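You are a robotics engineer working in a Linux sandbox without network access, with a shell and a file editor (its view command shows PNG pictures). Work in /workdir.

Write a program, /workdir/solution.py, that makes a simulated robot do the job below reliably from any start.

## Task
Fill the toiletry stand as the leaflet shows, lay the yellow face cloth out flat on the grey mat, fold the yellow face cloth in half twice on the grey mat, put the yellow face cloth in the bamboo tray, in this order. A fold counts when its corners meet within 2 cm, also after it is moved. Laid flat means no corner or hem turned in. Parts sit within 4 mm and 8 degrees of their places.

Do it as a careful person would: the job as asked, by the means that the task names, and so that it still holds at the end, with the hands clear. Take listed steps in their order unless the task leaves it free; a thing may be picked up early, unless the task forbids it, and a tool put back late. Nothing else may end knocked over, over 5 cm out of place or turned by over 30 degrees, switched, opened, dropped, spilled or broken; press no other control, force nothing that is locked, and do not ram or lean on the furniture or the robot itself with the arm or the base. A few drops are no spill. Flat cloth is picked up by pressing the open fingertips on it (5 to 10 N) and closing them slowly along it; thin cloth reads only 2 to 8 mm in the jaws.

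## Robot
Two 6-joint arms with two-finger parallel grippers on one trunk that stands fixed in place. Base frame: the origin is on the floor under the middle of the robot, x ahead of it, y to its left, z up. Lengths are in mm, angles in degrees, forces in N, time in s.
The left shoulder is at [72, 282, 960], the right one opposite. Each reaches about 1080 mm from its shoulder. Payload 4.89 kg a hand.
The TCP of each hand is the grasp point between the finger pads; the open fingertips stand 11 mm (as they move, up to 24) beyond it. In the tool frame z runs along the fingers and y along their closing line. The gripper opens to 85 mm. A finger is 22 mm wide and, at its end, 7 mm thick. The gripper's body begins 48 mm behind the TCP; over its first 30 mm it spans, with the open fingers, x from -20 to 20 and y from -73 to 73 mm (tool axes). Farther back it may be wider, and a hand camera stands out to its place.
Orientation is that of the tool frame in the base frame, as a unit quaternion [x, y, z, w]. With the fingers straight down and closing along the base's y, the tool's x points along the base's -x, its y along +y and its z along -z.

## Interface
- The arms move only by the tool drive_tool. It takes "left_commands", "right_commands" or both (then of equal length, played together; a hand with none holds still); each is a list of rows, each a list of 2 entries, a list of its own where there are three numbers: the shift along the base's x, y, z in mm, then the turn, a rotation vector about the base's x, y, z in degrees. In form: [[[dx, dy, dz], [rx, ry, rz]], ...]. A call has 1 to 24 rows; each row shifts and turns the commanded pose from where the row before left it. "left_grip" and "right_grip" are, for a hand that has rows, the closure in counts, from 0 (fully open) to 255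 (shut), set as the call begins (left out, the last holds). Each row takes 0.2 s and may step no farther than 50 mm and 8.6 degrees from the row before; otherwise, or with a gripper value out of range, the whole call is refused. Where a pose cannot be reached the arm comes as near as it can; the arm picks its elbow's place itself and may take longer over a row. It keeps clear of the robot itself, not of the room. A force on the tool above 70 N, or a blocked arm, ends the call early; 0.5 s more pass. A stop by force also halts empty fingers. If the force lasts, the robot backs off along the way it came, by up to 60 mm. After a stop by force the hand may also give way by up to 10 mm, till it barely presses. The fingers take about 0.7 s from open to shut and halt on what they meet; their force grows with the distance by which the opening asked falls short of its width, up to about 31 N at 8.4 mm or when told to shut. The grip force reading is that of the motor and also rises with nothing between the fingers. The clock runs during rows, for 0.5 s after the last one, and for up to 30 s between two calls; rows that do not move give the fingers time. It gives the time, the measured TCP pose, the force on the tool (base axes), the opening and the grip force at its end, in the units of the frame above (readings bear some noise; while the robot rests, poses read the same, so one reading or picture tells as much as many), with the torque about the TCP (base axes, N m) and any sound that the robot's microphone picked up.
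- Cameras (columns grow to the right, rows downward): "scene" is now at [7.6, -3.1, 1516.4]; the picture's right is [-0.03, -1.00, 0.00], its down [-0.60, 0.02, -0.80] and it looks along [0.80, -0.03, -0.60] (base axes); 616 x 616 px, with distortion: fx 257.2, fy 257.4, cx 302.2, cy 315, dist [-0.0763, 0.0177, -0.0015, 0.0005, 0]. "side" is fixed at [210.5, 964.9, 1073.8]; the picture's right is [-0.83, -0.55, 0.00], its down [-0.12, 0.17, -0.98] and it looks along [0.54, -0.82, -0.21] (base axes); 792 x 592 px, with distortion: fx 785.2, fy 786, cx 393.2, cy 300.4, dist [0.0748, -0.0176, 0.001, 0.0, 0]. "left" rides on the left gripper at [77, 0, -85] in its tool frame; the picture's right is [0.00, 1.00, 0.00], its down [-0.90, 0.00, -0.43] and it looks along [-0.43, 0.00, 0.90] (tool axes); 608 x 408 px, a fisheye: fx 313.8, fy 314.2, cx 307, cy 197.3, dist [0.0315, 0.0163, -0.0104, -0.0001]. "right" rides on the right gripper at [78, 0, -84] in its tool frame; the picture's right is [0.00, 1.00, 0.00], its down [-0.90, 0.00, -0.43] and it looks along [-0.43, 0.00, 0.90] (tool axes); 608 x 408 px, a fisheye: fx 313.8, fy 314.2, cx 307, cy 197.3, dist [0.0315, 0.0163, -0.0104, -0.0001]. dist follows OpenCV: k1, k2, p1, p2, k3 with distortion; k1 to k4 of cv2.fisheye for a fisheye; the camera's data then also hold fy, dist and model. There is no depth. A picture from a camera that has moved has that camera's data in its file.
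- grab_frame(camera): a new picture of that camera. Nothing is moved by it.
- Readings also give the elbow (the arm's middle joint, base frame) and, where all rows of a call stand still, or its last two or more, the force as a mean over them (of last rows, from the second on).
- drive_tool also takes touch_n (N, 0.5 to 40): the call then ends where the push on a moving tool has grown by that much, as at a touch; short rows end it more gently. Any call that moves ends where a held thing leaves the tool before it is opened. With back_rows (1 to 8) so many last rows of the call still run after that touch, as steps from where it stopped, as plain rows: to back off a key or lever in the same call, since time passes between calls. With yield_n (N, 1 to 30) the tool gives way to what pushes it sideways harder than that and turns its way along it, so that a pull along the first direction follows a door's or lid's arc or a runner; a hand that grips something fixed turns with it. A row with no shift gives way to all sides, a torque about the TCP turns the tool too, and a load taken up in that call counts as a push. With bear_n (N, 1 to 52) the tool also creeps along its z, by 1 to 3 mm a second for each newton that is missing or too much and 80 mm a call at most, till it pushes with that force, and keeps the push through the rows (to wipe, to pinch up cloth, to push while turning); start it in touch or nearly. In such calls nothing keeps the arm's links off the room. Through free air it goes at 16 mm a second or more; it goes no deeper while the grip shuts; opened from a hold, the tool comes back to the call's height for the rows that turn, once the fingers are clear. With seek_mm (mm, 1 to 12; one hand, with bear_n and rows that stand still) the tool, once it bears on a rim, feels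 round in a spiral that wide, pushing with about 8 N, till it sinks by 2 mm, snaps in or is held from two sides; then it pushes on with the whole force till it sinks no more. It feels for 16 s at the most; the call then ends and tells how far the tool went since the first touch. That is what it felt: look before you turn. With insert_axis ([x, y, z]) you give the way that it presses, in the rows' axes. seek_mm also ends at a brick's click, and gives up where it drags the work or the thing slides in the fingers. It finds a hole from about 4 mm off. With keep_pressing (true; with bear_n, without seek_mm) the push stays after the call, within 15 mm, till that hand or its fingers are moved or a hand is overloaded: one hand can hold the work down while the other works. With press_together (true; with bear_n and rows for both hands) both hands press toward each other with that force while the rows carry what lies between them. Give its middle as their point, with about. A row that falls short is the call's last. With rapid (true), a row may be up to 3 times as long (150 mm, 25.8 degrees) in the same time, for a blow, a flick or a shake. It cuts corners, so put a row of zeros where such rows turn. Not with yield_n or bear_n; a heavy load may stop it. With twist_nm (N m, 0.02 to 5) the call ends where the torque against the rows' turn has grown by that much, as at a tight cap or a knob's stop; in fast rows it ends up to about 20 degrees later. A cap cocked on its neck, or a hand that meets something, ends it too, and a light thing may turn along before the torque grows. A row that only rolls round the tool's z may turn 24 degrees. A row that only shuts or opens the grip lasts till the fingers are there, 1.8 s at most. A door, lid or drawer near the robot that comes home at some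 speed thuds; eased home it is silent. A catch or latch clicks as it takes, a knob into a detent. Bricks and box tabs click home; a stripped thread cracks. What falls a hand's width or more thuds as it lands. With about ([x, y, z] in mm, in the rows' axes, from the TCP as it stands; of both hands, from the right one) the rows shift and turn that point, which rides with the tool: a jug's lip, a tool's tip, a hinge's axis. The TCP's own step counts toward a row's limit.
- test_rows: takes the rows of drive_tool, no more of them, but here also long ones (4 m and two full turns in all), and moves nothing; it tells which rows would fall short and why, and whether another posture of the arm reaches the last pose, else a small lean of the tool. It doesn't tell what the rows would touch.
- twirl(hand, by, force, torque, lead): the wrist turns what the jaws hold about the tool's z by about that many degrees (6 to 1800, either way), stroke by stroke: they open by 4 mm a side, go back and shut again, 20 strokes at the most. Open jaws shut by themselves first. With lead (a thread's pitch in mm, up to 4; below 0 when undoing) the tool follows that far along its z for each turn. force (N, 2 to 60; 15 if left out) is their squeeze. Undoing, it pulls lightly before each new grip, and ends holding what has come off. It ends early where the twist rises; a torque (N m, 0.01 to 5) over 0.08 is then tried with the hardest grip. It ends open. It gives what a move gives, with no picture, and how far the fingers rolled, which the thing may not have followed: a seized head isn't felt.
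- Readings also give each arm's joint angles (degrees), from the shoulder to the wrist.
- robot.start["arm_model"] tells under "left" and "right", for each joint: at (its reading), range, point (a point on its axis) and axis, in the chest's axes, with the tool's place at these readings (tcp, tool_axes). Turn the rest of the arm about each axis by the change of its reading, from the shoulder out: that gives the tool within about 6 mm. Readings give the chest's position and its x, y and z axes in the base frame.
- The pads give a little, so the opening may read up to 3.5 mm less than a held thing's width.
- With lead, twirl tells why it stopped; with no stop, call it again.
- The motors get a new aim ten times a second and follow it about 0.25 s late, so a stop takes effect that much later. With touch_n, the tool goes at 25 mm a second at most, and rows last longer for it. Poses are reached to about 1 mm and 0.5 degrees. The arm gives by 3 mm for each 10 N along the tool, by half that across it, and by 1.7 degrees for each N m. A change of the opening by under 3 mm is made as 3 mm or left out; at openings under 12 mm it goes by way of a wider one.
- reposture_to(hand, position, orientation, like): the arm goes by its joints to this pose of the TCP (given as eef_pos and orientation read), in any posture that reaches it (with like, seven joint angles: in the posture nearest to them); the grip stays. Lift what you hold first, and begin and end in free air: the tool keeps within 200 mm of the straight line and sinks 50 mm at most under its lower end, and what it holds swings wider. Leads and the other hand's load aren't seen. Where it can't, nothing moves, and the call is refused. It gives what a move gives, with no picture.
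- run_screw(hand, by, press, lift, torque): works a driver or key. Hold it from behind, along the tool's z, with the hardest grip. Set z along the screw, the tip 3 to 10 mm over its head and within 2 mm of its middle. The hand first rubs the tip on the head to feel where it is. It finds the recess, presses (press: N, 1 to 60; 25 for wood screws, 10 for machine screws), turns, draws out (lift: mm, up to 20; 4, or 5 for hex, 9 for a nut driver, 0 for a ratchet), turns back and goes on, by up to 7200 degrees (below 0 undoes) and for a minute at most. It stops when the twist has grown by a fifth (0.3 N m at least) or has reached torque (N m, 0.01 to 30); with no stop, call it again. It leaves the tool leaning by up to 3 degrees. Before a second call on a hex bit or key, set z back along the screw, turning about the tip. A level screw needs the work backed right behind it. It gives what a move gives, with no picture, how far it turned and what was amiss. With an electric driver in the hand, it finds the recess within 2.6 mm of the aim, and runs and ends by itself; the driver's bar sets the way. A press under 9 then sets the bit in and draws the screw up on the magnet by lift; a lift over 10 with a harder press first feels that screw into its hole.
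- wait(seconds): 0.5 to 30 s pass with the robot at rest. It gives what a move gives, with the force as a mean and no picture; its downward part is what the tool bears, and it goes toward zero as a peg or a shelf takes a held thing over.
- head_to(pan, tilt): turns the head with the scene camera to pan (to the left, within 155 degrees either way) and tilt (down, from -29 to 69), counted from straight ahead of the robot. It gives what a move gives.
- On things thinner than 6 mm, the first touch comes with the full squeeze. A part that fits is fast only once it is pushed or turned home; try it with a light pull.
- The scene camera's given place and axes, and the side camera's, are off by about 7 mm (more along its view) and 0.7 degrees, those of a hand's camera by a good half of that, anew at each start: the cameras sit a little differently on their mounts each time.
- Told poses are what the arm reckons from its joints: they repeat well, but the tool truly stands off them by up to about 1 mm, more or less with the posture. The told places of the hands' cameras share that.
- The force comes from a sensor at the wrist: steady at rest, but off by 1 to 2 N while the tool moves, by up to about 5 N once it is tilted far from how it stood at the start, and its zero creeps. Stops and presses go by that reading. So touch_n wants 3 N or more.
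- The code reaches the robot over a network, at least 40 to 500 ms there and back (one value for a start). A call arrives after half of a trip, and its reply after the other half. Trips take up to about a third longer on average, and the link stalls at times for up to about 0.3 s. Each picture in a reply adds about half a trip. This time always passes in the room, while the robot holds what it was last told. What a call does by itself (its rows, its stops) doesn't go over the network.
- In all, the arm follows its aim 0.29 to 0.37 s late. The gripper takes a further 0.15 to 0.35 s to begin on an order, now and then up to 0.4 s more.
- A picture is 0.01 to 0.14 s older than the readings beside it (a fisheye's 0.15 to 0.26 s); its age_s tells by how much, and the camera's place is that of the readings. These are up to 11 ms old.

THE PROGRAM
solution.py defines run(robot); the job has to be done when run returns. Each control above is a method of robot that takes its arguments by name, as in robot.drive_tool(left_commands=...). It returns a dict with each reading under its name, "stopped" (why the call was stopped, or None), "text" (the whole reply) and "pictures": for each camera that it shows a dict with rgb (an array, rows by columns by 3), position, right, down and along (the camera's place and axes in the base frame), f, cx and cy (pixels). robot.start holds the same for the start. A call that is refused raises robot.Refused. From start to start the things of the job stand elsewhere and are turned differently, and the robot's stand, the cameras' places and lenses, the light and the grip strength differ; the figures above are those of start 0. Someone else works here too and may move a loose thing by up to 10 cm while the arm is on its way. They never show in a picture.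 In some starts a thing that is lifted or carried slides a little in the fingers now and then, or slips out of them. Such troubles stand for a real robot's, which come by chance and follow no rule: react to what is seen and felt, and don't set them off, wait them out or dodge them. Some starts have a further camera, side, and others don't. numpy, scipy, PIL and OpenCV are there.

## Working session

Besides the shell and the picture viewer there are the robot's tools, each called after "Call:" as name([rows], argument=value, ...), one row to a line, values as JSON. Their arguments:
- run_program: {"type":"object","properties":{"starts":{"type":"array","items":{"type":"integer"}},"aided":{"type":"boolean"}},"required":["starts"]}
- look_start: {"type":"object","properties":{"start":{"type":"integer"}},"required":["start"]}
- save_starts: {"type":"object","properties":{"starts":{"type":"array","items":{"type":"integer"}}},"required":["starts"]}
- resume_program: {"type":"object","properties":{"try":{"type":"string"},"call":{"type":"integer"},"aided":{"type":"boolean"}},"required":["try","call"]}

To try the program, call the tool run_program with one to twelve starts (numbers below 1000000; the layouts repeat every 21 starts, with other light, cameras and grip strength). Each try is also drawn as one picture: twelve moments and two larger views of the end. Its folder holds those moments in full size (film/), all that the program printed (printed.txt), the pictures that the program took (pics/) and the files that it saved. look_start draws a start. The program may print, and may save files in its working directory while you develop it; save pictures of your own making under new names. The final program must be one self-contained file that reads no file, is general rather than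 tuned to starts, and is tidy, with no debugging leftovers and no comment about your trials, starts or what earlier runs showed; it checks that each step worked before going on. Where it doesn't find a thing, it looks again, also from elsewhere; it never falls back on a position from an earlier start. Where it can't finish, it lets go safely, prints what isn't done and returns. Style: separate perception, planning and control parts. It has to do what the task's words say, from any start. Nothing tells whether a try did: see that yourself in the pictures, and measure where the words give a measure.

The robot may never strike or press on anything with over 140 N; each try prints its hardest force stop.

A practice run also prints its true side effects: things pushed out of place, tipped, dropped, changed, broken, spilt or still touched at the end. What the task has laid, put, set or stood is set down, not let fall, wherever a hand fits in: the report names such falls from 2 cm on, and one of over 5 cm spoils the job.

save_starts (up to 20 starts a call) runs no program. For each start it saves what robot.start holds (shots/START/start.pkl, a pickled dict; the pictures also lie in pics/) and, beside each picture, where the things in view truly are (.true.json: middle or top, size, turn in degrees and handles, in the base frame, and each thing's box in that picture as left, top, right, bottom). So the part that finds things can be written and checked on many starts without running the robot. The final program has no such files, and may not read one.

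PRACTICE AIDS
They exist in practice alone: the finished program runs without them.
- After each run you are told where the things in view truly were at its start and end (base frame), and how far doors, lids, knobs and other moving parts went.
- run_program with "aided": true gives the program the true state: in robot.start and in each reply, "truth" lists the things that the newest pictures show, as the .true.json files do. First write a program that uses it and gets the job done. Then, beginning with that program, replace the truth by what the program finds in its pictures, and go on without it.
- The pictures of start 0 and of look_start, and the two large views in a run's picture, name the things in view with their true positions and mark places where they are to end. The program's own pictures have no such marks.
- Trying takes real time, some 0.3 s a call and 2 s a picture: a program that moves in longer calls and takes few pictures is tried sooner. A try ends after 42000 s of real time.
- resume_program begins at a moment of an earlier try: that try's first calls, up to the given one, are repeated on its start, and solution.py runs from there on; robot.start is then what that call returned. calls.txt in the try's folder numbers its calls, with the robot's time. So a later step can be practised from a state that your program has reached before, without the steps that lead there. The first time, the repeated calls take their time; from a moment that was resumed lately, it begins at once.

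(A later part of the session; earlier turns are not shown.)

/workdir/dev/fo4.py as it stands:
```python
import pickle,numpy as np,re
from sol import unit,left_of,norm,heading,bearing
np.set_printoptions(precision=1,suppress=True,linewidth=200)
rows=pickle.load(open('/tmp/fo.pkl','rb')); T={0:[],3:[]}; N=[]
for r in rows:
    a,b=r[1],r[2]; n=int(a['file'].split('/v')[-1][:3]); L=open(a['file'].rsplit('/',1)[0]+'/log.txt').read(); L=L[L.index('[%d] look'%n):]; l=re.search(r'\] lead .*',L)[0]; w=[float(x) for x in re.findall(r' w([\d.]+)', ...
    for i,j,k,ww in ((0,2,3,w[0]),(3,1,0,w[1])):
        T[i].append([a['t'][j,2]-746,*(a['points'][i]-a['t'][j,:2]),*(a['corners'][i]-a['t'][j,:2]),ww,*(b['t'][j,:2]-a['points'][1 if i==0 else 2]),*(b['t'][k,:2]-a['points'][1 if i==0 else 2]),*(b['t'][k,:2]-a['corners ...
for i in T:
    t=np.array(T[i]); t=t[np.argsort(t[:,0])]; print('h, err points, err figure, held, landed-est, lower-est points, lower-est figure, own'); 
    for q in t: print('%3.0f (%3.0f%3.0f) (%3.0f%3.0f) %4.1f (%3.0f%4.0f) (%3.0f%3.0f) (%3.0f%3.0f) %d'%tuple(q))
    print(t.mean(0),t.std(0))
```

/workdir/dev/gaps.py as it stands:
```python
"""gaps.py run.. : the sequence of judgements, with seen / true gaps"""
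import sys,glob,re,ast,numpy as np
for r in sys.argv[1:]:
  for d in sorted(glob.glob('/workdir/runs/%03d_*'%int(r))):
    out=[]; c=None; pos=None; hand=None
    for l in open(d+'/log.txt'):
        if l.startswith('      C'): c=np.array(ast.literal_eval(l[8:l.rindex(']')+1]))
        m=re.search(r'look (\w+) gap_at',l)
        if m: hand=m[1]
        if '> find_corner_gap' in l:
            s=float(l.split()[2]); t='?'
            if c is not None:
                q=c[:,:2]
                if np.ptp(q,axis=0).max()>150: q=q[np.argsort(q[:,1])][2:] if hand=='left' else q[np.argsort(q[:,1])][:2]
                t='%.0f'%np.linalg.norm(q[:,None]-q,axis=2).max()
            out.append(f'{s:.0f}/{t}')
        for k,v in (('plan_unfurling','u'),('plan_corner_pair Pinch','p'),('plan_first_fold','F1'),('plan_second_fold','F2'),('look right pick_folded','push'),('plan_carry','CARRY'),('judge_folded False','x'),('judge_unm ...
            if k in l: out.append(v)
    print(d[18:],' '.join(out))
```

Call:
run_program(starts=[136,137,138,139,140,141,142,143,144,145,146,147], aided=true)

```text
start 136: the program ran to its end; ended at 386 s after 161 calls; force stops 0; side effects: none; picture: runs/118_start136/film.png
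truly, at the start (base frame, mm): toiletry stand middle [834.0, 301.0, 751.0], turned -88.0 degrees; footed soap dish middle [617.0, 399.0, 756.0], turned 17.0 degrees; shampoo bottle middle [825.0, 409.0, 782.0], turned 129.0 degrees; shower gel bottle middle [736.0, 623.0, 782.0], turned 5.0 degrees; lotion bottle middle [884.0, 529.0, 782.0], turned -26.0 degrees; tooth mug middle [942.0, 435.0, 777.0], turned -64.0 degrees; round guest soap middle [640.0, 488.0, 750.0], turned -126.0 degrees; yellow face cloth middle [1009.0, -288.0, 760.0], its own corners [[1074.0, -199.0, 743.0], [1060.0, -339.0, 743.0], [1027.0, -392.0, 743.0], [892.0, -208.0, 748.0]], 35% lying open; grey mat top [785.0, 50.0, 743.0], turned -90.0 degrees; bamboo tray top [715.0, -251.0, 746.0], turned -94.0 degrees; bamboo tray middle [715.0, -251.0, 753.0], turned -94.0 degrees
truly, at the end (base frame, mm): toiletry stand middle [834.0, 301.0, 751.0], turned -88.0 degrees; footed soap dish middle [617.0, 399.0, 756.0], turned 17.0 degrees; shampoo bottle middle [825.0, 409.0, 782.0], turned 129.0 degrees; shower gel bottle middle [736.0, 623.0, 782.0], turned 5.0 degrees; lotion bottle middle [884.0, 529.0, 782.0], turned -26.0 degrees; tooth mug middle [942.0, 435.0, 777.0], turned -64.0 degrees; round guest soap middle [640.0, 488.0, 750.0], turned -126.0 degrees; yellow face cloth middle [660.0, -15.0, 765.0], its own corners [[582.0, -47.0, 756.0], [630.0, -78.0, 752.0], [614.0, -86.0, 754.0], [583.0, -64.0, 757.0]], 21% lying open; grey mat top [785.0, 50.0, 743.0], turned -90.0 degrees; bamboo tray top [715.0, -251.0, 746.0], turned -94.0 degrees; bamboo tray middle [715.0, -251.0, 753.0], turned -94.0 degrees

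start 137: the program ran to its end; ended at 381 s after 166 calls; force stops 0; side effects: none; picture: runs/118_start137/film.png
truly, at the start (base frame, mm): toiletry stand middle [841.0, 236.0, 751.0], turned -91.0 degrees; footed soap dish middle [823.0, 554.0, 756.0], turned -127.0 degrees; shampoo bottle middle [978.0, 445.0, 782.0], turned 73.0 degrees; shower gel bottle middle [631.0, 358.0, 782.0], turned -128.0 degrees; lotion bottle middle [802.0, 311.0, 782.0], turned 77.0 degrees; tooth mug middle [793.0, 409.0, 777.0], turned -134.0 degrees; round guest soap middle [946.0, 362.0, 750.0], turned -151.0 degrees; yellow face cloth middle [983.0, -288.0, 760.0], its own corners [[1027.0, -190.0, 743.0], [1036.0, -332.0, 743.0], [1013.0, -389.0, 743.0], [862.0, -219.0, 747.0]], 34% lying open; grey mat top [785.0, 0.0, 743.0], turned -90.0 degrees; bamboo tray top [711.0, -346.0, 746.0], turned -99.0 degrees; bamboo tray middle [711.0, -346.0, 753.0], turned -99.0 degrees
truly, at the end (base frame, mm): toiletry stand middle [841.0, 236.0, 751.0], turned -91.0 degrees; footed soap dish middle [823.0, 554.0, 756.0], turned -127.0 degrees; shampoo bottle middle [978.0, 445.0, 782.0], turned 73.0 degrees; shower gel bottle middle [631.0, 358.0, 782.0], turned -128.0 degrees; lotion bottle middle [802.0, 311.0, 782.0], turned 77.0 degrees; tooth mug middle [793.0, 409.0, 777.0], turned -134.0 degrees; round guest soap middle [946.0, 362.0, 750.0], turned -151.0 degrees; yellow face cloth middle [646.0, -63.0, 761.0], its own corners [[561.0, -108.0, 749.0], [564.0, -87.0, 754.0], [580.0, -108.0, 743.0], [575.0, -103.0, 746.0]], 25% lying open; grey mat top [785.0, 0.0, 743.0], turned -90.0 degrees; bamboo tray top [711.0, -346.0, 746.0], turned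 -99.0 degrees; bamboo tray middle [711.0, -346.0, 753.0], turned -99.0 degrees

start 138: the program ran to its end; ended at 346 s after 150 calls; force stops 0; side effects: none; picture: runs/118_start138/film.png
truly, at the start (base frame, mm): toiletry stand middle [844.0, 271.0, 751.0], turned -87.0 degrees; footed soap dish middle [622.0, 362.0, 756.0], turned -157.0 degrees; shampoo bottle middle [849.0, 511.0, 782.0], turned -83.0 degrees; shower gel bottle middle [719.0, 388.0, 782.0], turned 169.0 degrees; lotion bottle middle [787.0, 391.0, 782.0], turned -61.0 degrees; tooth mug middle [667.0, 462.0, 777.0], turned 98.0 degrees; round guest soap middle [874.0, 375.0, 750.0], turned -109.0 degrees; yellow face cloth middle [1027.0, -274.0, 758.0], its own corners [[1089.0, -184.0, 743.0], [1075.0, -328.0, 743.0], [1038.0, -378.0, 743.0], [910.0, -193.0, 748.0]], 36% lying open; grey mat top [785.0, 0.0, 743.0], turned -90.0 degrees; bamboo tray top [733.0, -352.0, 746.0], turned -93.0 degrees; bamboo tray middle [733.0, -352.0, 753.0], turned -93.0 degrees
truly, at the end (base frame, mm): toiletry stand middle [844.0, 271.0, 751.0], turned -87.0 degrees; footed soap dish middle [622.0, 362.0, 756.0], turned -157.0 degrees; shampoo bottle middle [849.0, 511.0, 782.0], turned -83.0 degrees; shower gel bottle middle [719.0, 388.0, 782.0], turned 169.0 degrees; lotion bottle middle [787.0, 391.0, 782.0], turned -61.0 degrees; tooth mug middle [667.0, 462.0, 777.0], turned 98.0 degrees; round guest soap middle [874.0, 375.0, 750.0], turned -109.0 degrees; yellow face cloth middle [727.0, -352.0, 760.0], its own corners [[659.0, -423.0, 761.0], [658.0, -407.0, 768.0], [662.0, -415.0, 749.0], [661.0, -422.0, 755.0]], 27% lying open; grey mat top [785.0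, 0.0, 743.0], turned -90.0 degrees; bamboo tray top [733.0, -352.0, 746.0], turned -93.0 degrees; bamboo tray middle [733.0, -352.0, 753.0], turned -93.0 degrees

start 139: the program ran to its end; ended at 327 s after 137 calls; force stops 0; side effects: none; picture: runs/118_start139/film.png
truly, at the start (base frame, mm): toiletry stand middle [792.0, 290.0, 751.0], turned -90.0 degrees; footed soap dish middle [688.0, 591.0, 756.0], turned 78.0 degrees; shampoo bottle middle [865.0, 470.0, 782.0], turned 87.0 degrees; shower gel bottle middle [760.0, 409.0, 782.0], turned 111.0 degrees; lotion bottle middle [802.0, 493.0, 782.0], turned -149.0 degrees; tooth mug middle [835.0, 572.0, 777.0], turned -87.0 degrees; round guest soap middle [947.0, 445.0, 750.0], turned 18.0 degrees; yellow face cloth middle [988.0, -304.0, 759.0], its own corners [[1043.0, -212.0, 743.0], [1039.0, -354.0, 743.0], [1006.0, -409.0, 743.0], [867.0, -231.0, 748.0]], 36% lying open; grey mat top [785.0, 50.0, 743.0], turned -90.0 degrees; bamboo tray top [715.0, -256.0, 746.0], turned -88.0 degrees; bamboo tray middle [715.0, -256.0, 753.0], turned -88.0 degrees
truly, at the end (base frame, mm): toiletry stand middle [792.0, 290.0, 751.0], turned -90.0 degrees; footed soap dish middle [688.0, 591.0, 756.0], turned 78.0 degrees; shampoo bottle middle [865.0, 470.0, 782.0], turned 87.0 degrees; shower gel bottle middle [760.0, 409.0, 782.0], turned 111.0 degrees; lotion bottle middle [802.0, 493.0, 782.0], turned -149.0 degrees; tooth mug middle [835.0, 572.0, 777.0], turned -87.0 degrees; round guest soap middle [947.0, 445.0, 750.0], turned 18.0 degrees; yellow face cloth middle [712.0, -252.0, 762.0], its own corners [[651.0, -333.0, 751.0], [642.0, -311.0, 764.0], [656.0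, -319.0, 749.0], [644.0, -313.0, 750.0]], 26% lying open; grey mat top [785.0, 50.0, 743.0], turned -90.0 degrees; bamboo tray top [715.0, -257.0, 746.0], turned -88.0 degrees; bamboo tray middle [715.0, -257.0, 753.0], turned -88.0 degrees

start 140: the program ran to its end; ended at 336 s after 149 calls; force stops 0; side effects: none; picture: runs/118_start140/film.png
truly, at the start (base frame, mm): toiletry stand middle [777.0, 168.0, 751.0], turned -86.0 degrees; footed soap dish middle [842.0, 299.0, 756.0], turned 88.0 degrees; shampoo bottle middle [748.0, 343.0, 782.0], turned -15.0 degrees; shower gel bottle middle [808.0, 414.0, 782.0], turned -46.0 degrees; lotion bottle middle [739.0, 440.0, 782.0], turned 87.0 degrees; tooth mug middle [679.0, 335.0, 777.0], turned 31.0 degrees; round guest soap middle [912.0, 290.0, 750.0], turned 84.0 degrees; yellow face cloth middle [1024.0, -377.0, 760.0], its own corners [[1073.0, -284.0, 743.0], [1077.0, -424.0, 743.0], [1047.0, -480.0, 743.0], [904.0, -307.0, 748.0]], 35% lying open; grey mat top [785.0, -100.0, 743.0], turned -90.0 degrees; bamboo tray top [713.0, -459.0, 746.0], turned -83.0 degrees; bamboo tray middle [713.0, -459.0, 753.0], turned -83.0 degrees
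truly, at the end (base frame, mm): toiletry stand middle [777.0, 168.0, 751.0], turned -86.0 degrees; footed soap dish middle [842.0, 299.0, 756.0], turned 88.0 degrees; shampoo bottle middle [748.0, 343.0, 782.0], turned -15.0 degrees; shower gel bottle middle [808.0, 414.0, 782.0], turned -46.0 degrees; lotion bottle middle [739.0, 440.0, 782.0], turned 87.0 degrees; tooth mug middle [679.0, 335.0, 777.0], turned 31.0 degrees; round guest soap middle [912.0, 290.0, 750.0], turned 84.0 degrees; yellow face cloth middle [708.0, -460.0, 761.0], its own corners [[652.0, -543.0, 757.0], [647.0, -527.0, 766.0], [648.0, -531.0, 749.0], [656.0, -528.0, 754.0]], 26% lying open; grey mat top [785.0, -100.0, 743.0], turned -90.0 degrees; bamboo tray top [713.0, -459.0, 746.0], turned -83.0 degrees; bamboo tray middle [713.0, -459.0, 753.0], turned -83.0 degrees

start 141: the program ran to its end; ended at 333 s after 123 calls; force stops 0; side effects: none; picture: runs/118_start141/film.png
truly, at the start (base frame, mm): toiletry stand middle [873.0, 244.0, 751.0], turned -90.0 degrees; footed soap dish middle [758.0, 502.0, 756.0], turned 142.0 degrees; shampoo bottle middle [910.0, 487.0, 782.0], turned 56.0 degrees; shower gel bottle middle [682.0, 381.0, 782.0], turned -19.0 degrees; lotion bottle middle [677.0, 554.0, 782.0], turned -95.0 degrees; tooth mug middle [906.0, 370.0, 777.0], turned 147.0 degrees; round guest soap middle [779.0, 353.0, 750.0], turned -93.0 degrees; yellow face cloth middle [1048.0, -373.0, 759.0], its own corners [[1128.0, -300.0, 743.0], [1085.0, -432.0, 743.0], [1044.0, -479.0, 743.0], [950.0, -271.0, 748.0]], 36% lying open; grey mat top [835.0, 0.0, 743.0], turned -90.0 degrees; bamboo tray top [767.0, -359.0, 746.0], turned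 -81.0 degrees
truly, at the end (base frame, mm): toiletry stand middle [873.0, 244.0, 751.0], turned -90.0 degrees; footed soap dish middle [758.0, 502.0, 756.0], turned 142.0 degrees; shampoo bottle middle [910.0, 487.0, 782.0], turned 56.0 degrees; shower gel bottle middle [682.0, 381.0, 782.0], turned -19.0 degrees; lotion bottle middle [677.0, 554.0, 782.0], turned -95.0 degrees; tooth mug middle [906.0, 370.0, 777.0], turned 147.0 degrees; round guest soap middle [779.0, 353.0, 750.0], turned -93.0 degrees; yellow face cloth middle [684.0, -47.0, 760.0], its own corners [[609.0, -93.0, 757.0], [613.0, -52.0, 770.0], [595.0, -62.0, 740.0], [650.0, -112.0, 761.0]], 23% lying open; grey mat top [835.0, 0.0, 743.0], turned -90.0 degrees; bamboo tray top [767.0, -359.0, 746.0], turned -81.0 degrees; bamboo tray middle [767.0, -359.0, 753.0], turned -81.0 degrees

start 142: the program ran to its end; ended at 299 s after 125 calls; force stops 0; side effects: none; picture: runs/118_start142/film.png
truly, at the start (base frame, mm): toiletry stand middle [829.0, 240.0, 751.0], turned -92.0 degrees; footed soap dish middle [664.0, 357.0, 756.0], turned -79.0 degrees; shampoo bottle middle [744.0, 400.0, 782.0], turned -69.0 degrees; shower gel bottle middle [671.0, 482.0, 782.0], turned -145.0 degrees; lotion bottle middle [748.0, 334.0, 782.0], turned -99.0 degrees; tooth mug middle [940.0, 330.0, 777.0], turned -12.0 degrees; round guest soap middle [846.0, 348.0, 750.0], turned 95.0 degrees; yellow face cloth middle [995.0, -306.0, 761.0], its own corners [[1086.0, -242.0, 743.0], [1024.0, -367.0, 743.0], [983.0, -409.0, 745.0], [909.0, -193.0, 748.0]], 36% lying open; grey mat top [785.0, 0.0, 743.0], turned -90.0 degrees; bamboo tray top [723.0, -348.0, 746.0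], turned -99.0 degrees; bamboo tray middle [723.0, -348.0, 753.0], turned -99.0 degrees
truly, at the end (base frame, mm): toiletry stand middle [829.0, 240.0, 751.0], turned -92.0 degrees; footed soap dish middle [664.0, 357.0, 756.0], turned -79.0 degrees; shampoo bottle middle [744.0, 400.0, 782.0], turned -69.0 degrees; shower gel bottle middle [671.0, 482.0, 782.0], turned -145.0 degrees; lotion bottle middle [748.0, 334.0, 782.0], turned -99.0 degrees; tooth mug middle [940.0, 330.0, 777.0], turned -12.0 degrees; round guest soap middle [846.0, 348.0, 750.0], turned 95.0 degrees; yellow face cloth middle [727.0, -27.0, 764.0], its own corners [[818.0, -4.0, 779.0], [773.0, 62.0, 746.0], [819.0, 19.0, 746.0], [725.0, -128.0, 746.0]], 28% lying open; grey mat top [785.0, 0.0, 743.0], turned -90.0 degrees; bamboo tray top [723.0, -348.0, 746.0], turned -99.0 degrees; bamboo tray middle [723.0, -348.0, 753.0], turned -99.0 degrees

start 143: the program ran to its end; ended at 312 s after 136 calls; force stops 0; side effects: none; picture: runs/118_start143/film.png
truly, at the start (base frame, mm): toiletry stand middle [813.0, 345.0, 751.0], turned -86.0 degrees; footed soap dish middle [761.0, 461.0, 756.0], turned -29.0 degrees; shampoo bottle middle [964.0, 541.0, 782.0], turned 26.0 degrees; shower gel bottle middle [642.0, 513.0, 782.0], turned 42.0 degrees; lotion bottle middle [874.0, 561.0, 782.0], turned -125.0 degrees; tooth mug middle [944.0, 459.0, 777.0], turned 31.0 degrees; round guest soap middle [700.0, 587.0, 750.0], turned 26.0 degrees; yellow face cloth middle [995.0, -182.0, 759.0], its own corners [[1064.0, -95.0, 743.0], [1036.0, -237.0, 743.0], [998.0, -285.0, 743.0], [892.0, -87.0, 748.0]], 35% lying open; grey mat top [785.0, 100.0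, 743.0], turned -90.0 degrees; bamboo tray top [729.0, -253.0, 746.0], turned -89.0 degrees; bamboo tray middle [729.0, -253.0, 753.0], turned -89.0 degrees
truly, at the end (base frame, mm): toiletry stand middle [813.0, 345.0, 751.0], turned -86.0 degrees; footed soap dish middle [761.0, 461.0, 756.0], turned -29.0 degrees; shampoo bottle middle [964.0, 541.0, 782.0], turned 26.0 degrees; shower gel bottle middle [642.0, 513.0, 782.0], turned 42.0 degrees; lotion bottle middle [874.0, 561.0, 782.0], turned -125.0 degrees; tooth mug middle [944.0, 459.0, 777.0], turned 31.0 degrees; round guest soap middle [700.0, 587.0, 750.0], turned 26.0 degrees; yellow face cloth middle [736.0, -253.0, 759.0], its own corners [[660.0, -315.0, 754.0], [665.0, -313.0, 763.0], [664.0, -317.0, 749.0], [681.0, -326.0, 756.0]], 26% lying open; grey mat top [785.0, 100.0, 743.0], turned -90.0 degrees; bamboo tray top [729.0, -253.0, 746.0], turned -89.0 degrees; bamboo tray middle [729.0, -253.0, 753.0], turned -89.0 degrees

start 144: the program ran to its end; ended at 374 s after 149 calls; force stops 0; side effects: none; picture: runs/118_start144/film.png
truly, at the start (base frame, mm): toiletry stand middle [781.0, 240.0, 751.0], turned -92.0 degrees; footed soap dish middle [872.0, 550.0, 756.0], turned 164.0 degrees; shampoo bottle middle [742.0, 471.0, 782.0], turned -96.0 degrees; shower gel bottle middle [821.0, 321.0, 782.0], turned 25.0 degrees; lotion bottle middle [794.0, 411.0, 782.0], turned -176.0 degrees; tooth mug middle [906.0, 384.0, 777.0], turned 86.0 degrees; round guest soap middle [708.0, 346.0, 750.0], turned 131.0 degrees; yellow face cloth middle [977.0, -346.0, 758.0], its own corners [[1054.0, -269.0, 743.0], [1008.0, -408.0, 743.0], [958.0, -449.0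, 743.0], [880.0, -239.0, 748.0]], 36% lying open; grey mat top [785.0, 0.0, 743.0], turned -90.0 degrees; bamboo tray top [724.0, -328.0, 746.0], turned -94.0 degrees; bamboo tray middle [724.0, -328.0, 753.0], turned -94.0 degrees
truly, at the end (base frame, mm): toiletry stand middle [781.0, 240.0, 751.0], turned -92.0 degrees; footed soap dish middle [872.0, 550.0, 756.0], turned 164.0 degrees; shampoo bottle middle [742.0, 471.0, 782.0], turned -96.0 degrees; shower gel bottle middle [821.0, 321.0, 782.0], turned 25.0 degrees; lotion bottle middle [794.0, 411.0, 782.0], turned -176.0 degrees; tooth mug middle [906.0, 384.0, 777.0], turned 86.0 degrees; round guest soap middle [708.0, 346.0, 750.0], turned 131.0 degrees; yellow face cloth middle [722.0, -323.0, 758.0], its own corners [[650.0, -391.0, 761.0], [653.0, -378.0, 769.0], [650.0, -386.0, 749.0], [657.0, -394.0, 756.0]], 26% lying open; grey mat top [785.0, 0.0, 743.0], turned -90.0 degrees; bamboo tray top [724.0, -328.0, 746.0], turned -94.0 degrees; bamboo tray middle [724.0, -328.0, 753.0], turned -94.0 degrees

start 145: the program ran to its end; ended at 381 s after 149 calls; force stops 0; side effects: none; picture: runs/118_start145/film.png
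truly, at the start (base frame, mm): toiletry stand middle [775.0, 260.0, 751.0], turned -89.0 degrees; footed soap dish middle [667.0, 360.0, 756.0], turned 22.0 degrees; shampoo bottle middle [966.0, 477.0, 782.0], turned -62.0 degrees; shower gel bottle middle [807.0, 360.0, 782.0], turned -14.0 degrees; lotion bottle middle [625.0, 465.0, 782.0], turned 27.0 degrees; tooth mug middle [1027.0, 393.0, 777.0], turned 39.0 degrees; round guest soap middle [815.0, 480.0, 750.0], turned 106.0 degrees; yellow face cloth middle [1031.0, -323.0, 758.0], its own corners [[1094.0, -231.0, 743.0], [1067.0, -380.0, 743.0], [1029.0, -425.0, 743.0], [923.0, -237.0, 748.0]], 34% lying open; grey mat top [785.0, 0.0, 743.0], turned -90.0 degrees; bamboo tray top [708.0, -342.0, 746.0], turned -82.0 degrees; bamboo tray middle [708.0, -342.0, 753.0], turned -82.0 degrees
truly, at the end (base frame, mm): toiletry stand middle [775.0, 260.0, 751.0], turned -89.0 degrees; footed soap dish middle [667.0, 360.0, 756.0], turned 22.0 degrees; shampoo bottle middle [966.0, 477.0, 782.0], turned -62.0 degrees; shower gel bottle middle [807.0, 360.0, 782.0], turned -14.0 degrees; lotion bottle middle [625.0, 465.0, 782.0], turned 27.0 degrees; tooth mug middle [1027.0, 393.0, 777.0], turned 39.0 degrees; round guest soap middle [815.0, 480.0, 750.0], turned 106.0 degrees; yellow face cloth middle [704.0, -348.0, 758.0], its own corners [[641.0, -428.0, 754.0], [640.0, -414.0, 766.0], [646.0, -420.0, 749.0], [659.0, -427.0, 754.0]], 27% lying open; grey mat top [785.0, 0.0, 743.0], turned -90.0 degrees; bamboo tray top [708.0, -342.0, 746.0], turned -82.0 degrees; bamboo tray middle [708.0, -342.0, 753.0], turned -82.0 degrees

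start 146: the program ran to its end; ended at 446 s after 184 calls; force stops 0; side effects: none; picture: runs/118_start146/film.png
truly, at the start (base frame, mm): toiletry stand middle [804.0, 148.0, 751.0], turned -90.0 degrees; footed soap dish middle [974.0, 314.0, 756.0], turned -1.0 degrees; shampoo bottle middle [791.0, 328.0, 782.0], turned 156.0 degrees; shower gel bottle middle [907.0, 258.0, 782.0], turned -115.0 degrees; lotion bottle middle [847.0, 447.0, 782.0], turned -177.0 degrees; tooth mug middle [657.0, 257.0, 777.0], turned -37.0 degrees; round guest soap middle [671.0, 398.0, 750.0], turned 36.0 degrees; yellow face cloth middle [1030.0, -380.0, 758.0], its own corners [[1092.0, -291.0, 743.0], [1073.0, -434.0, 743.0], [1035.0, -485.0, 743.0], [912.0, -299.0, 748.0]], 34% lying open; grey mat top [785.0, -100.0, 743.0], turned -90.0 degrees; bamboo tray top [716.0, -412.0, 746.0], turned -97.0 degrees; bamboo tray middle [716.0, -412.0, 753.0], turned -97.0 degrees
truly, at the end (base frame, mm): toiletry stand middle [804.0, 148.0, 751.0], turned -90.0 degrees; footed soap dish middle [974.0, 314.0, 756.0], turned -1.0 degrees; shampoo bottle middle [791.0, 328.0, 782.0], turned 156.0 degrees; shower gel bottle middle [907.0, 258.0, 782.0], turned -115.0 degrees; lotion bottle middle [847.0, 447.0, 782.0], turned -177.0 degrees; tooth mug middle [657.0, 257.0, 777.0], turned -37.0 degrees; round guest soap middle [671.0, 398.0, 750.0], turned 36.0 degrees; yellow face cloth middle [717.0, -404.0, 759.0], its own corners [[633.0, -453.0, 762.0], [638.0, -473.0, 752.0], [643.0, -463.0, 749.0], [643.0, -432.0, 749.0]], 28% lying open; grey mat top [785.0, -100.0, 743.0], turned -90.0 degrees; bamboo tray top [716.0, -412.0, 746.0],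 turned -97.0 degrees; bamboo tray middle [716.0, -412.0, 753.0], turned -97.0 degrees

start 147: the program ran to its end; ended at 424 s after 176 calls; force stops 0; side effects: none; picture: runs/118_start147/film.png
truly, at the start (base frame, mm): toiletry stand middle [830.0, 246.0, 751.0], turned -95.0 degrees; footed soap dish middle [700.0, 412.0, 756.0], turned -83.0 degrees; shampoo bottle middle [920.0, 478.0, 782.0], turned 65.0 degrees; shower gel bottle middle [847.0, 354.0, 782.0], turned -103.0 degrees; lotion bottle middle [626.0, 459.0, 782.0], turned -79.0 degrees; tooth mug middle [962.0, 366.0, 777.0], turned 63.0 degrees; round guest soap middle [826.0, 516.0, 750.0], turned 36.0 degrees; yellow face cloth middle [991.0, -355.0, 758.0], its own corners [[1059.0, -271.0, 743.0], [1026.0, -414.0, 743.0], [986.0, -458.0, 743.0], [886.0, -264.0, 748.0]], 35% lying open; grey mat top [785.0, 0.0, 743.0], turned -90.0 degrees; bamboo tray top [736.0, -317.0, 746.0], turned -89.0 degrees; bamboo tray middle [736.0, -317.0, 753.0], turned -89.0 degrees
truly, at the end (base frame, mm): toiletry stand middle [830.0, 246.0, 751.0], turned -95.0 degrees; footed soap dish middle [700.0, 412.0, 756.0], turned -83.0 degrees; shampoo bottle middle [920.0, 478.0, 782.0], turned 65.0 degrees; shower gel bottle middle [847.0, 354.0, 782.0], turned -103.0 degrees; lotion bottle middle [626.0, 459.0, 782.0], turned -79.0 degrees; tooth mug middle [962.0, 366.0, 777.0], turned 63.0 degrees; round guest soap middle [826.0, 516.0, 750.0], turned 36.0 degrees; yellow face cloth middle [739.0, -307.0, 759.0], its own corners [[667.0, -367.0, 762.0], [674.0, -386.0, 759.0], [678.0, -373.0, 752.0], [687.0, -376.0, 749.0]], 28% lying open; grey mat top [785.0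, 0.0, 743.0], turned -90.0 degrees; bamboo tray top [736.0, -317.0, 746.0], turned -89.0 degrees; bamboo tray middle [736.0, -317.0, 753.0], turned -89.0 degrees
```

```bash
cd /workdir; cp dev/final_110.py solution.py; cd runs; for d in 118_*; do echo "== $d"; grep "^R \|Error" $d/log.txt | cut -c3-80; done; python3 ../dev/gaps.py 118; cd ../dev; python3 fo.py 118 > /dev/null; python3 fo4.py | grep -v "^\[" | pr -2 -t -w 140 | expand
```

```text
== 118_start136
flat [1, 2, 3, 0] [0, 0, 5, 0] 1.0 t 266 at [5. 2.] top 752
half 290 [-18, -5, 3] [0, -7, 8] [0, 3, 8, 0]
fold2   xy 21 3d 25 [[-18, -5, 2], [-17, -13, 8], [-20, 3, 15]] z0 746 top 777
 g 0    xy 23 3d 27 [[-19, -6, 3], [-16, -13, 7], [-23, 4, 13]] z0 746 top 777
tray0   xy 57 3d 57 [[-15, -9, 2], [-48, 10, 5], [-50, 27, 4]] z0 752 top 807
== 118_start137
flat [2, 3, 0, 1] [2, 6, 7, 10] 1.0 t 183 at [2. 1.] top 756
half 286 [-2, 0, 6] [-9, -7, 6] [1, 7, 9, 3]
fold2   xy 13 3d 19 [[-2, 0, 5], [-6, -12, 9], [0, -3, 19]] z0 746 top 784
 g 1    xy 14 3d 18 [[-2, 2, 5], [-7, -11, 10], [0, 1, 18]] z0 746 top 780
tray0   xy 26 3d 29 [[-6, 4, 3], [-19, -3, 6], [-19, 18, 11]] z0 743 top 796
== 118_start138
flat [2, 3, 0, 1] [3, 6, 8, 15] 1.0 t 182 at [4. 7.] top 761
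half 291 [2, -8, 8] [-1, -6, 5] [2, 10, 9, 4]
fold2   xy 15 3d 19 [[2, -8, 6], [3, -15, 12], [0, -1, 17]] z0 746 top 782
 g 1    xy 10 3d 20 [[2, -7, 5], [1, -10, 11], [1, 0, 20]] z0 746 top 781
tray1   xy 16 3d 21 [[-1, -7, 6], [-3, -8, 12], [-4, 8, 19]] z0 749 top 786
== 118_start139
flat [2, 3, 0, 1] [1, 6, 1, 10] 1.0 t 186 at [3. 1.] top 756
half 285 [-13, 10, 5] [1, -2, 8] [0, 5, 13, 5]
fold2   xy 25 3d 25 [[-11, 9, 0], [-4, -15, 2], [-6, 0, 17]] z0 746 top 785
 g 0    xy 25 3d 25 [[-11, 9, 0], [-4, -15, 2], [-6, 0, 17]] z0 746 top 785
tray0   xy 24 3d 27 [[-12, 6, 1], [-5, -14, 2], [-14, 8, 15]] z0 749 top 784
== 118_start140
flat [2, 3, 0, 1] [2, 4, 0, 10] 1.0 t 177 at [4. 2.] top 756
half 292 [5, -4, 12] [-4, -7, 6] [1, 13, 11, 5]
fold2   xy 12 3d 20 [[4, 0, 6], [1, -12, 10], [0, 0, 20]] z0 746 top 782
 g 1    xy 17 3d 18 [[11, 4, 5], [2, -11, 7], [3, 0, 16]] z0 746 top 781
tray1   xy 17 3d 19 [[8, 2, 5], [2, -12, 8], [0, 4, 17]] z0 749 top 781
== 118_start141
flat [2, 3, 0, 1] [5, 5, 6, 8] 1.0 t 212 at [3. 2.] top 754
half 282 [70, 8, 11] [28, -6, 29] [3, 14, 35, 6]
fold2   xy 75 3d 76 [[75, -3, 13], [32, -13, 15], [11, 20, 24]] z0 749 top 795
 g 0    xy 75 3d 76 [[75, -3, 13], [32, -13, 15], [11, 20, 24]] z0 749 top 795
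tray0   xy 74 3d 77 [[46, -58, 21], [9, -33, 17], [19, 7, 30]] z0 740 top 797
== 118_start142
== 118_start143
flat [2, 3, 0, 1] [2, 6, 0, 9] 1.0 t 177 at [2. 1.] top 755
half 294 [15, -10, 8] [-10, -16, 5] [2, 10, 9, 4]
fold2   xy 19 3d 19 [[14, -10, 6], [-3, -2, 7], [5, -4, 18]] z0 746 top 781
 g 0    xy 19 3d 19 [[14, -10, 6], [-3, -2, 7], [5, -4, 18]] z0 746 top 781
tray0   xy 24 3d 24 [[17, -9, 7], [-4, 2, 5], [1, 4, 14]] z0 749 top 780
== 118_start144
flat [2, 3, 0, 1] [2, 6, 7, 9] 1.0 t 198 at [ 2. -1.] top 755
half 295 [7, -8, 8] [-2, -10, 6] [2, 10, 10, 4]
fold2   xy 10 3d 19 [[6, -8, 6], [0, -8, 12], [2, 0, 19]] z0 746 top 784
 g 1    xy 11 3d 19 [[6, -8, 6], [0, -8, 11], [7, 1, 18]] z0 746 top 783
tray1   xy 16 3d 22 [[7, -8, 7], [0, -5, 12], [3, 8, 20]] z0 749 top 782
== 118_start145
flat [2, 3, 0, 1] [1, 12, 8, 12] 1.0 t 201 at [4. 1.] top 758
half 297 [10, -8, 4] [-9, -12, 5] [1, 5, 12, 7]
fold2   xy 14 3d 18 [[9, -9, 5], [-5, -10, 4], [-2, -1, 17]] z0 746 top 778
 g 1    xy 15 3d 18 [[8, -8, 4], [-7, -8, 4], [-4, 0, 15]] z0 746 top 778
tray1   xy 23 3d 26 [[12, -9, 5], [-6, -7, 5], [-5, 7, 17]] z0 749 top 778
== 118_start146
flat [3, 2, 1, 0] [9, 0, 0, 9] 1.0 t 264 at [3. 0.] top 755
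half 286 [-26, 2, 6] [6, -7, 14] [0, 6, 19, 5]
fold2   xy 26 3d 29 [[-26, 2, 0], [-23, -8, 4], [-25, 7, 12]] z0 746 top 782
 g 1    xy 29 3d 31 [[-28, 1, 0], [-24, -6, 4], [-26, 12, 13]] z0 746 top 777
tray0   xy 41 3d 41 [[4, -31, 0], [0, -41, 3], [-7, -22, 13]] z0 749 top 781
== 118_start147
flat [3, 2, 1, 0] [7, 0, 0, 5] 1.0 t 237 at [3. 3.] top 753
half 285 [-9, 2, 6] [-2, -8, 15] [0, 6, 17, 2]
fold2   xy 21 3d 22 [[-9, 2, 5], [-15, -14, 8], [-12, 0, 16]] z0 746 top 778
 g 1    xy 23 3d 23 [[-6, 4, 3], [-17, -15, 1], [-14, 1, 13]] z0 746 top 777
tray0   xy 22 3d 25 [[-9, 3, 3], [-13, -10, 10], [-20, 9, 13]] z0 749 top 781
start136 u u p F1 F2 17/21 18/23 push x
start137 u p F1 F2 10/13 11/14 push push push push push
start138 u p F1 F2 13/15 10/10 push CARRY 14/16
start139 u p F1 F2 26/25 25/25 push CARRY 26/24
start140 u p F1 F2 14/12 15/17 push CARRY 17/17
start141 u p F1 F2 46/75 46/75 push x
start142 u u p u
start143 u p F1 F2 21/19 19/19 push CARRY 25/24
start144 u p F1 F2 8/10 9/11 push CARRY 13/16
start145 u p F1 F2 9/14 8/15 push CARRY 12/23
start146 u u p F1 F2 14/26 17/29 push push CARRY 21/41
start147 u p p F1 F2 15/21 16/23 push push CARRY 21/22
h, err points, err figure, held, landed-est, lower-est points, lower- h, err points, err figure, held, landed-est, lower-est points, lower-
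  0 (  2 -2) (  2 -4)  3.6 ( -1 -16) (  9  0) ( 11  1) 0                0 (  0  1) (  2  0)  4.4 ( -6  -7) ( 12 -2) ( 12 -2) 2
  0 (  2 -1) (  2 -0)  4.0 ( -4  -7) (  0 -0) (  2  0) 0                0 (  1  2) (  1  3)  5.5 (-14  -1) ( 12 -3) ( 13 -3) 2
  0 (  1 -1) (  1 -0)  3.3 (  6  -3) (  8  5) ( 11  4) 1                0 (  1  1) (  2  3)  3.7 ( -9   2) (  0  0) (  2  0) 2
  0 (  2 -0) (  3 -1)  5.5 (  2 -10) ( -4 -3) ( -2 -3) 1                4 (  5 -0) (  4  1)  6.0 (  4  -4) ( -1  0) (  1 -1) 3
  1 (  1 -1) (  0 -2)  2.7 ( -1  -7) ( -2 -5) (  2 -3) 0                5 (  3  0) (  4  1)  4.3 ( 81   6) ( 11 -2) ( 14 -4) 3
  5 (  3 -1) (  1 -1)  4.4 (  2  -6) (  2  1) (  5 -1) 3                6 (  3 -1) (  2  0)  5.6 (  6  -8) (  4 -0) (  6  0) 3
  6 (  2 -0) ( -1 -1)  4.1 ( 39  -7) ( 11 -1) ( 13  2) 0                6 (  5 -2) (  4 -2)  3.6 (  0   3) ( 13 -7) ( 14 -8) 3
  7 (  4 -1) (  2 -1)  3.5 (  2  -6) ( 11  1) ( 12  1) 0                6 (  5 -1) (  5 -2)  4.0 (  2   0) (  4  0) (  5  1) 3
  7 (  6 -0) (  4  1)  4.0 ( -0 -10) (  2  0) (  3  2) 0                6 (  5 -1) (  5 -1)  4.0 (  8  -9) (  1 -1) (  4  0) 3
  8 (  5  0) (  1  1)  4.0 ( -4  -4) ( -3  2) ( -5 -2) 0                6 (  5 -1) (  4  2)  3.6 ( 13  -8) ( -2  2) ( -1  3) 3
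  8 (  4  0) (  2  2)  3.6 ( -1 -10) (  8  2) ( 10  3) 0               12 (  8 -4) (  6 -4)  5.9 ( 11  -7) (  1  1) (  4  1) 3
```

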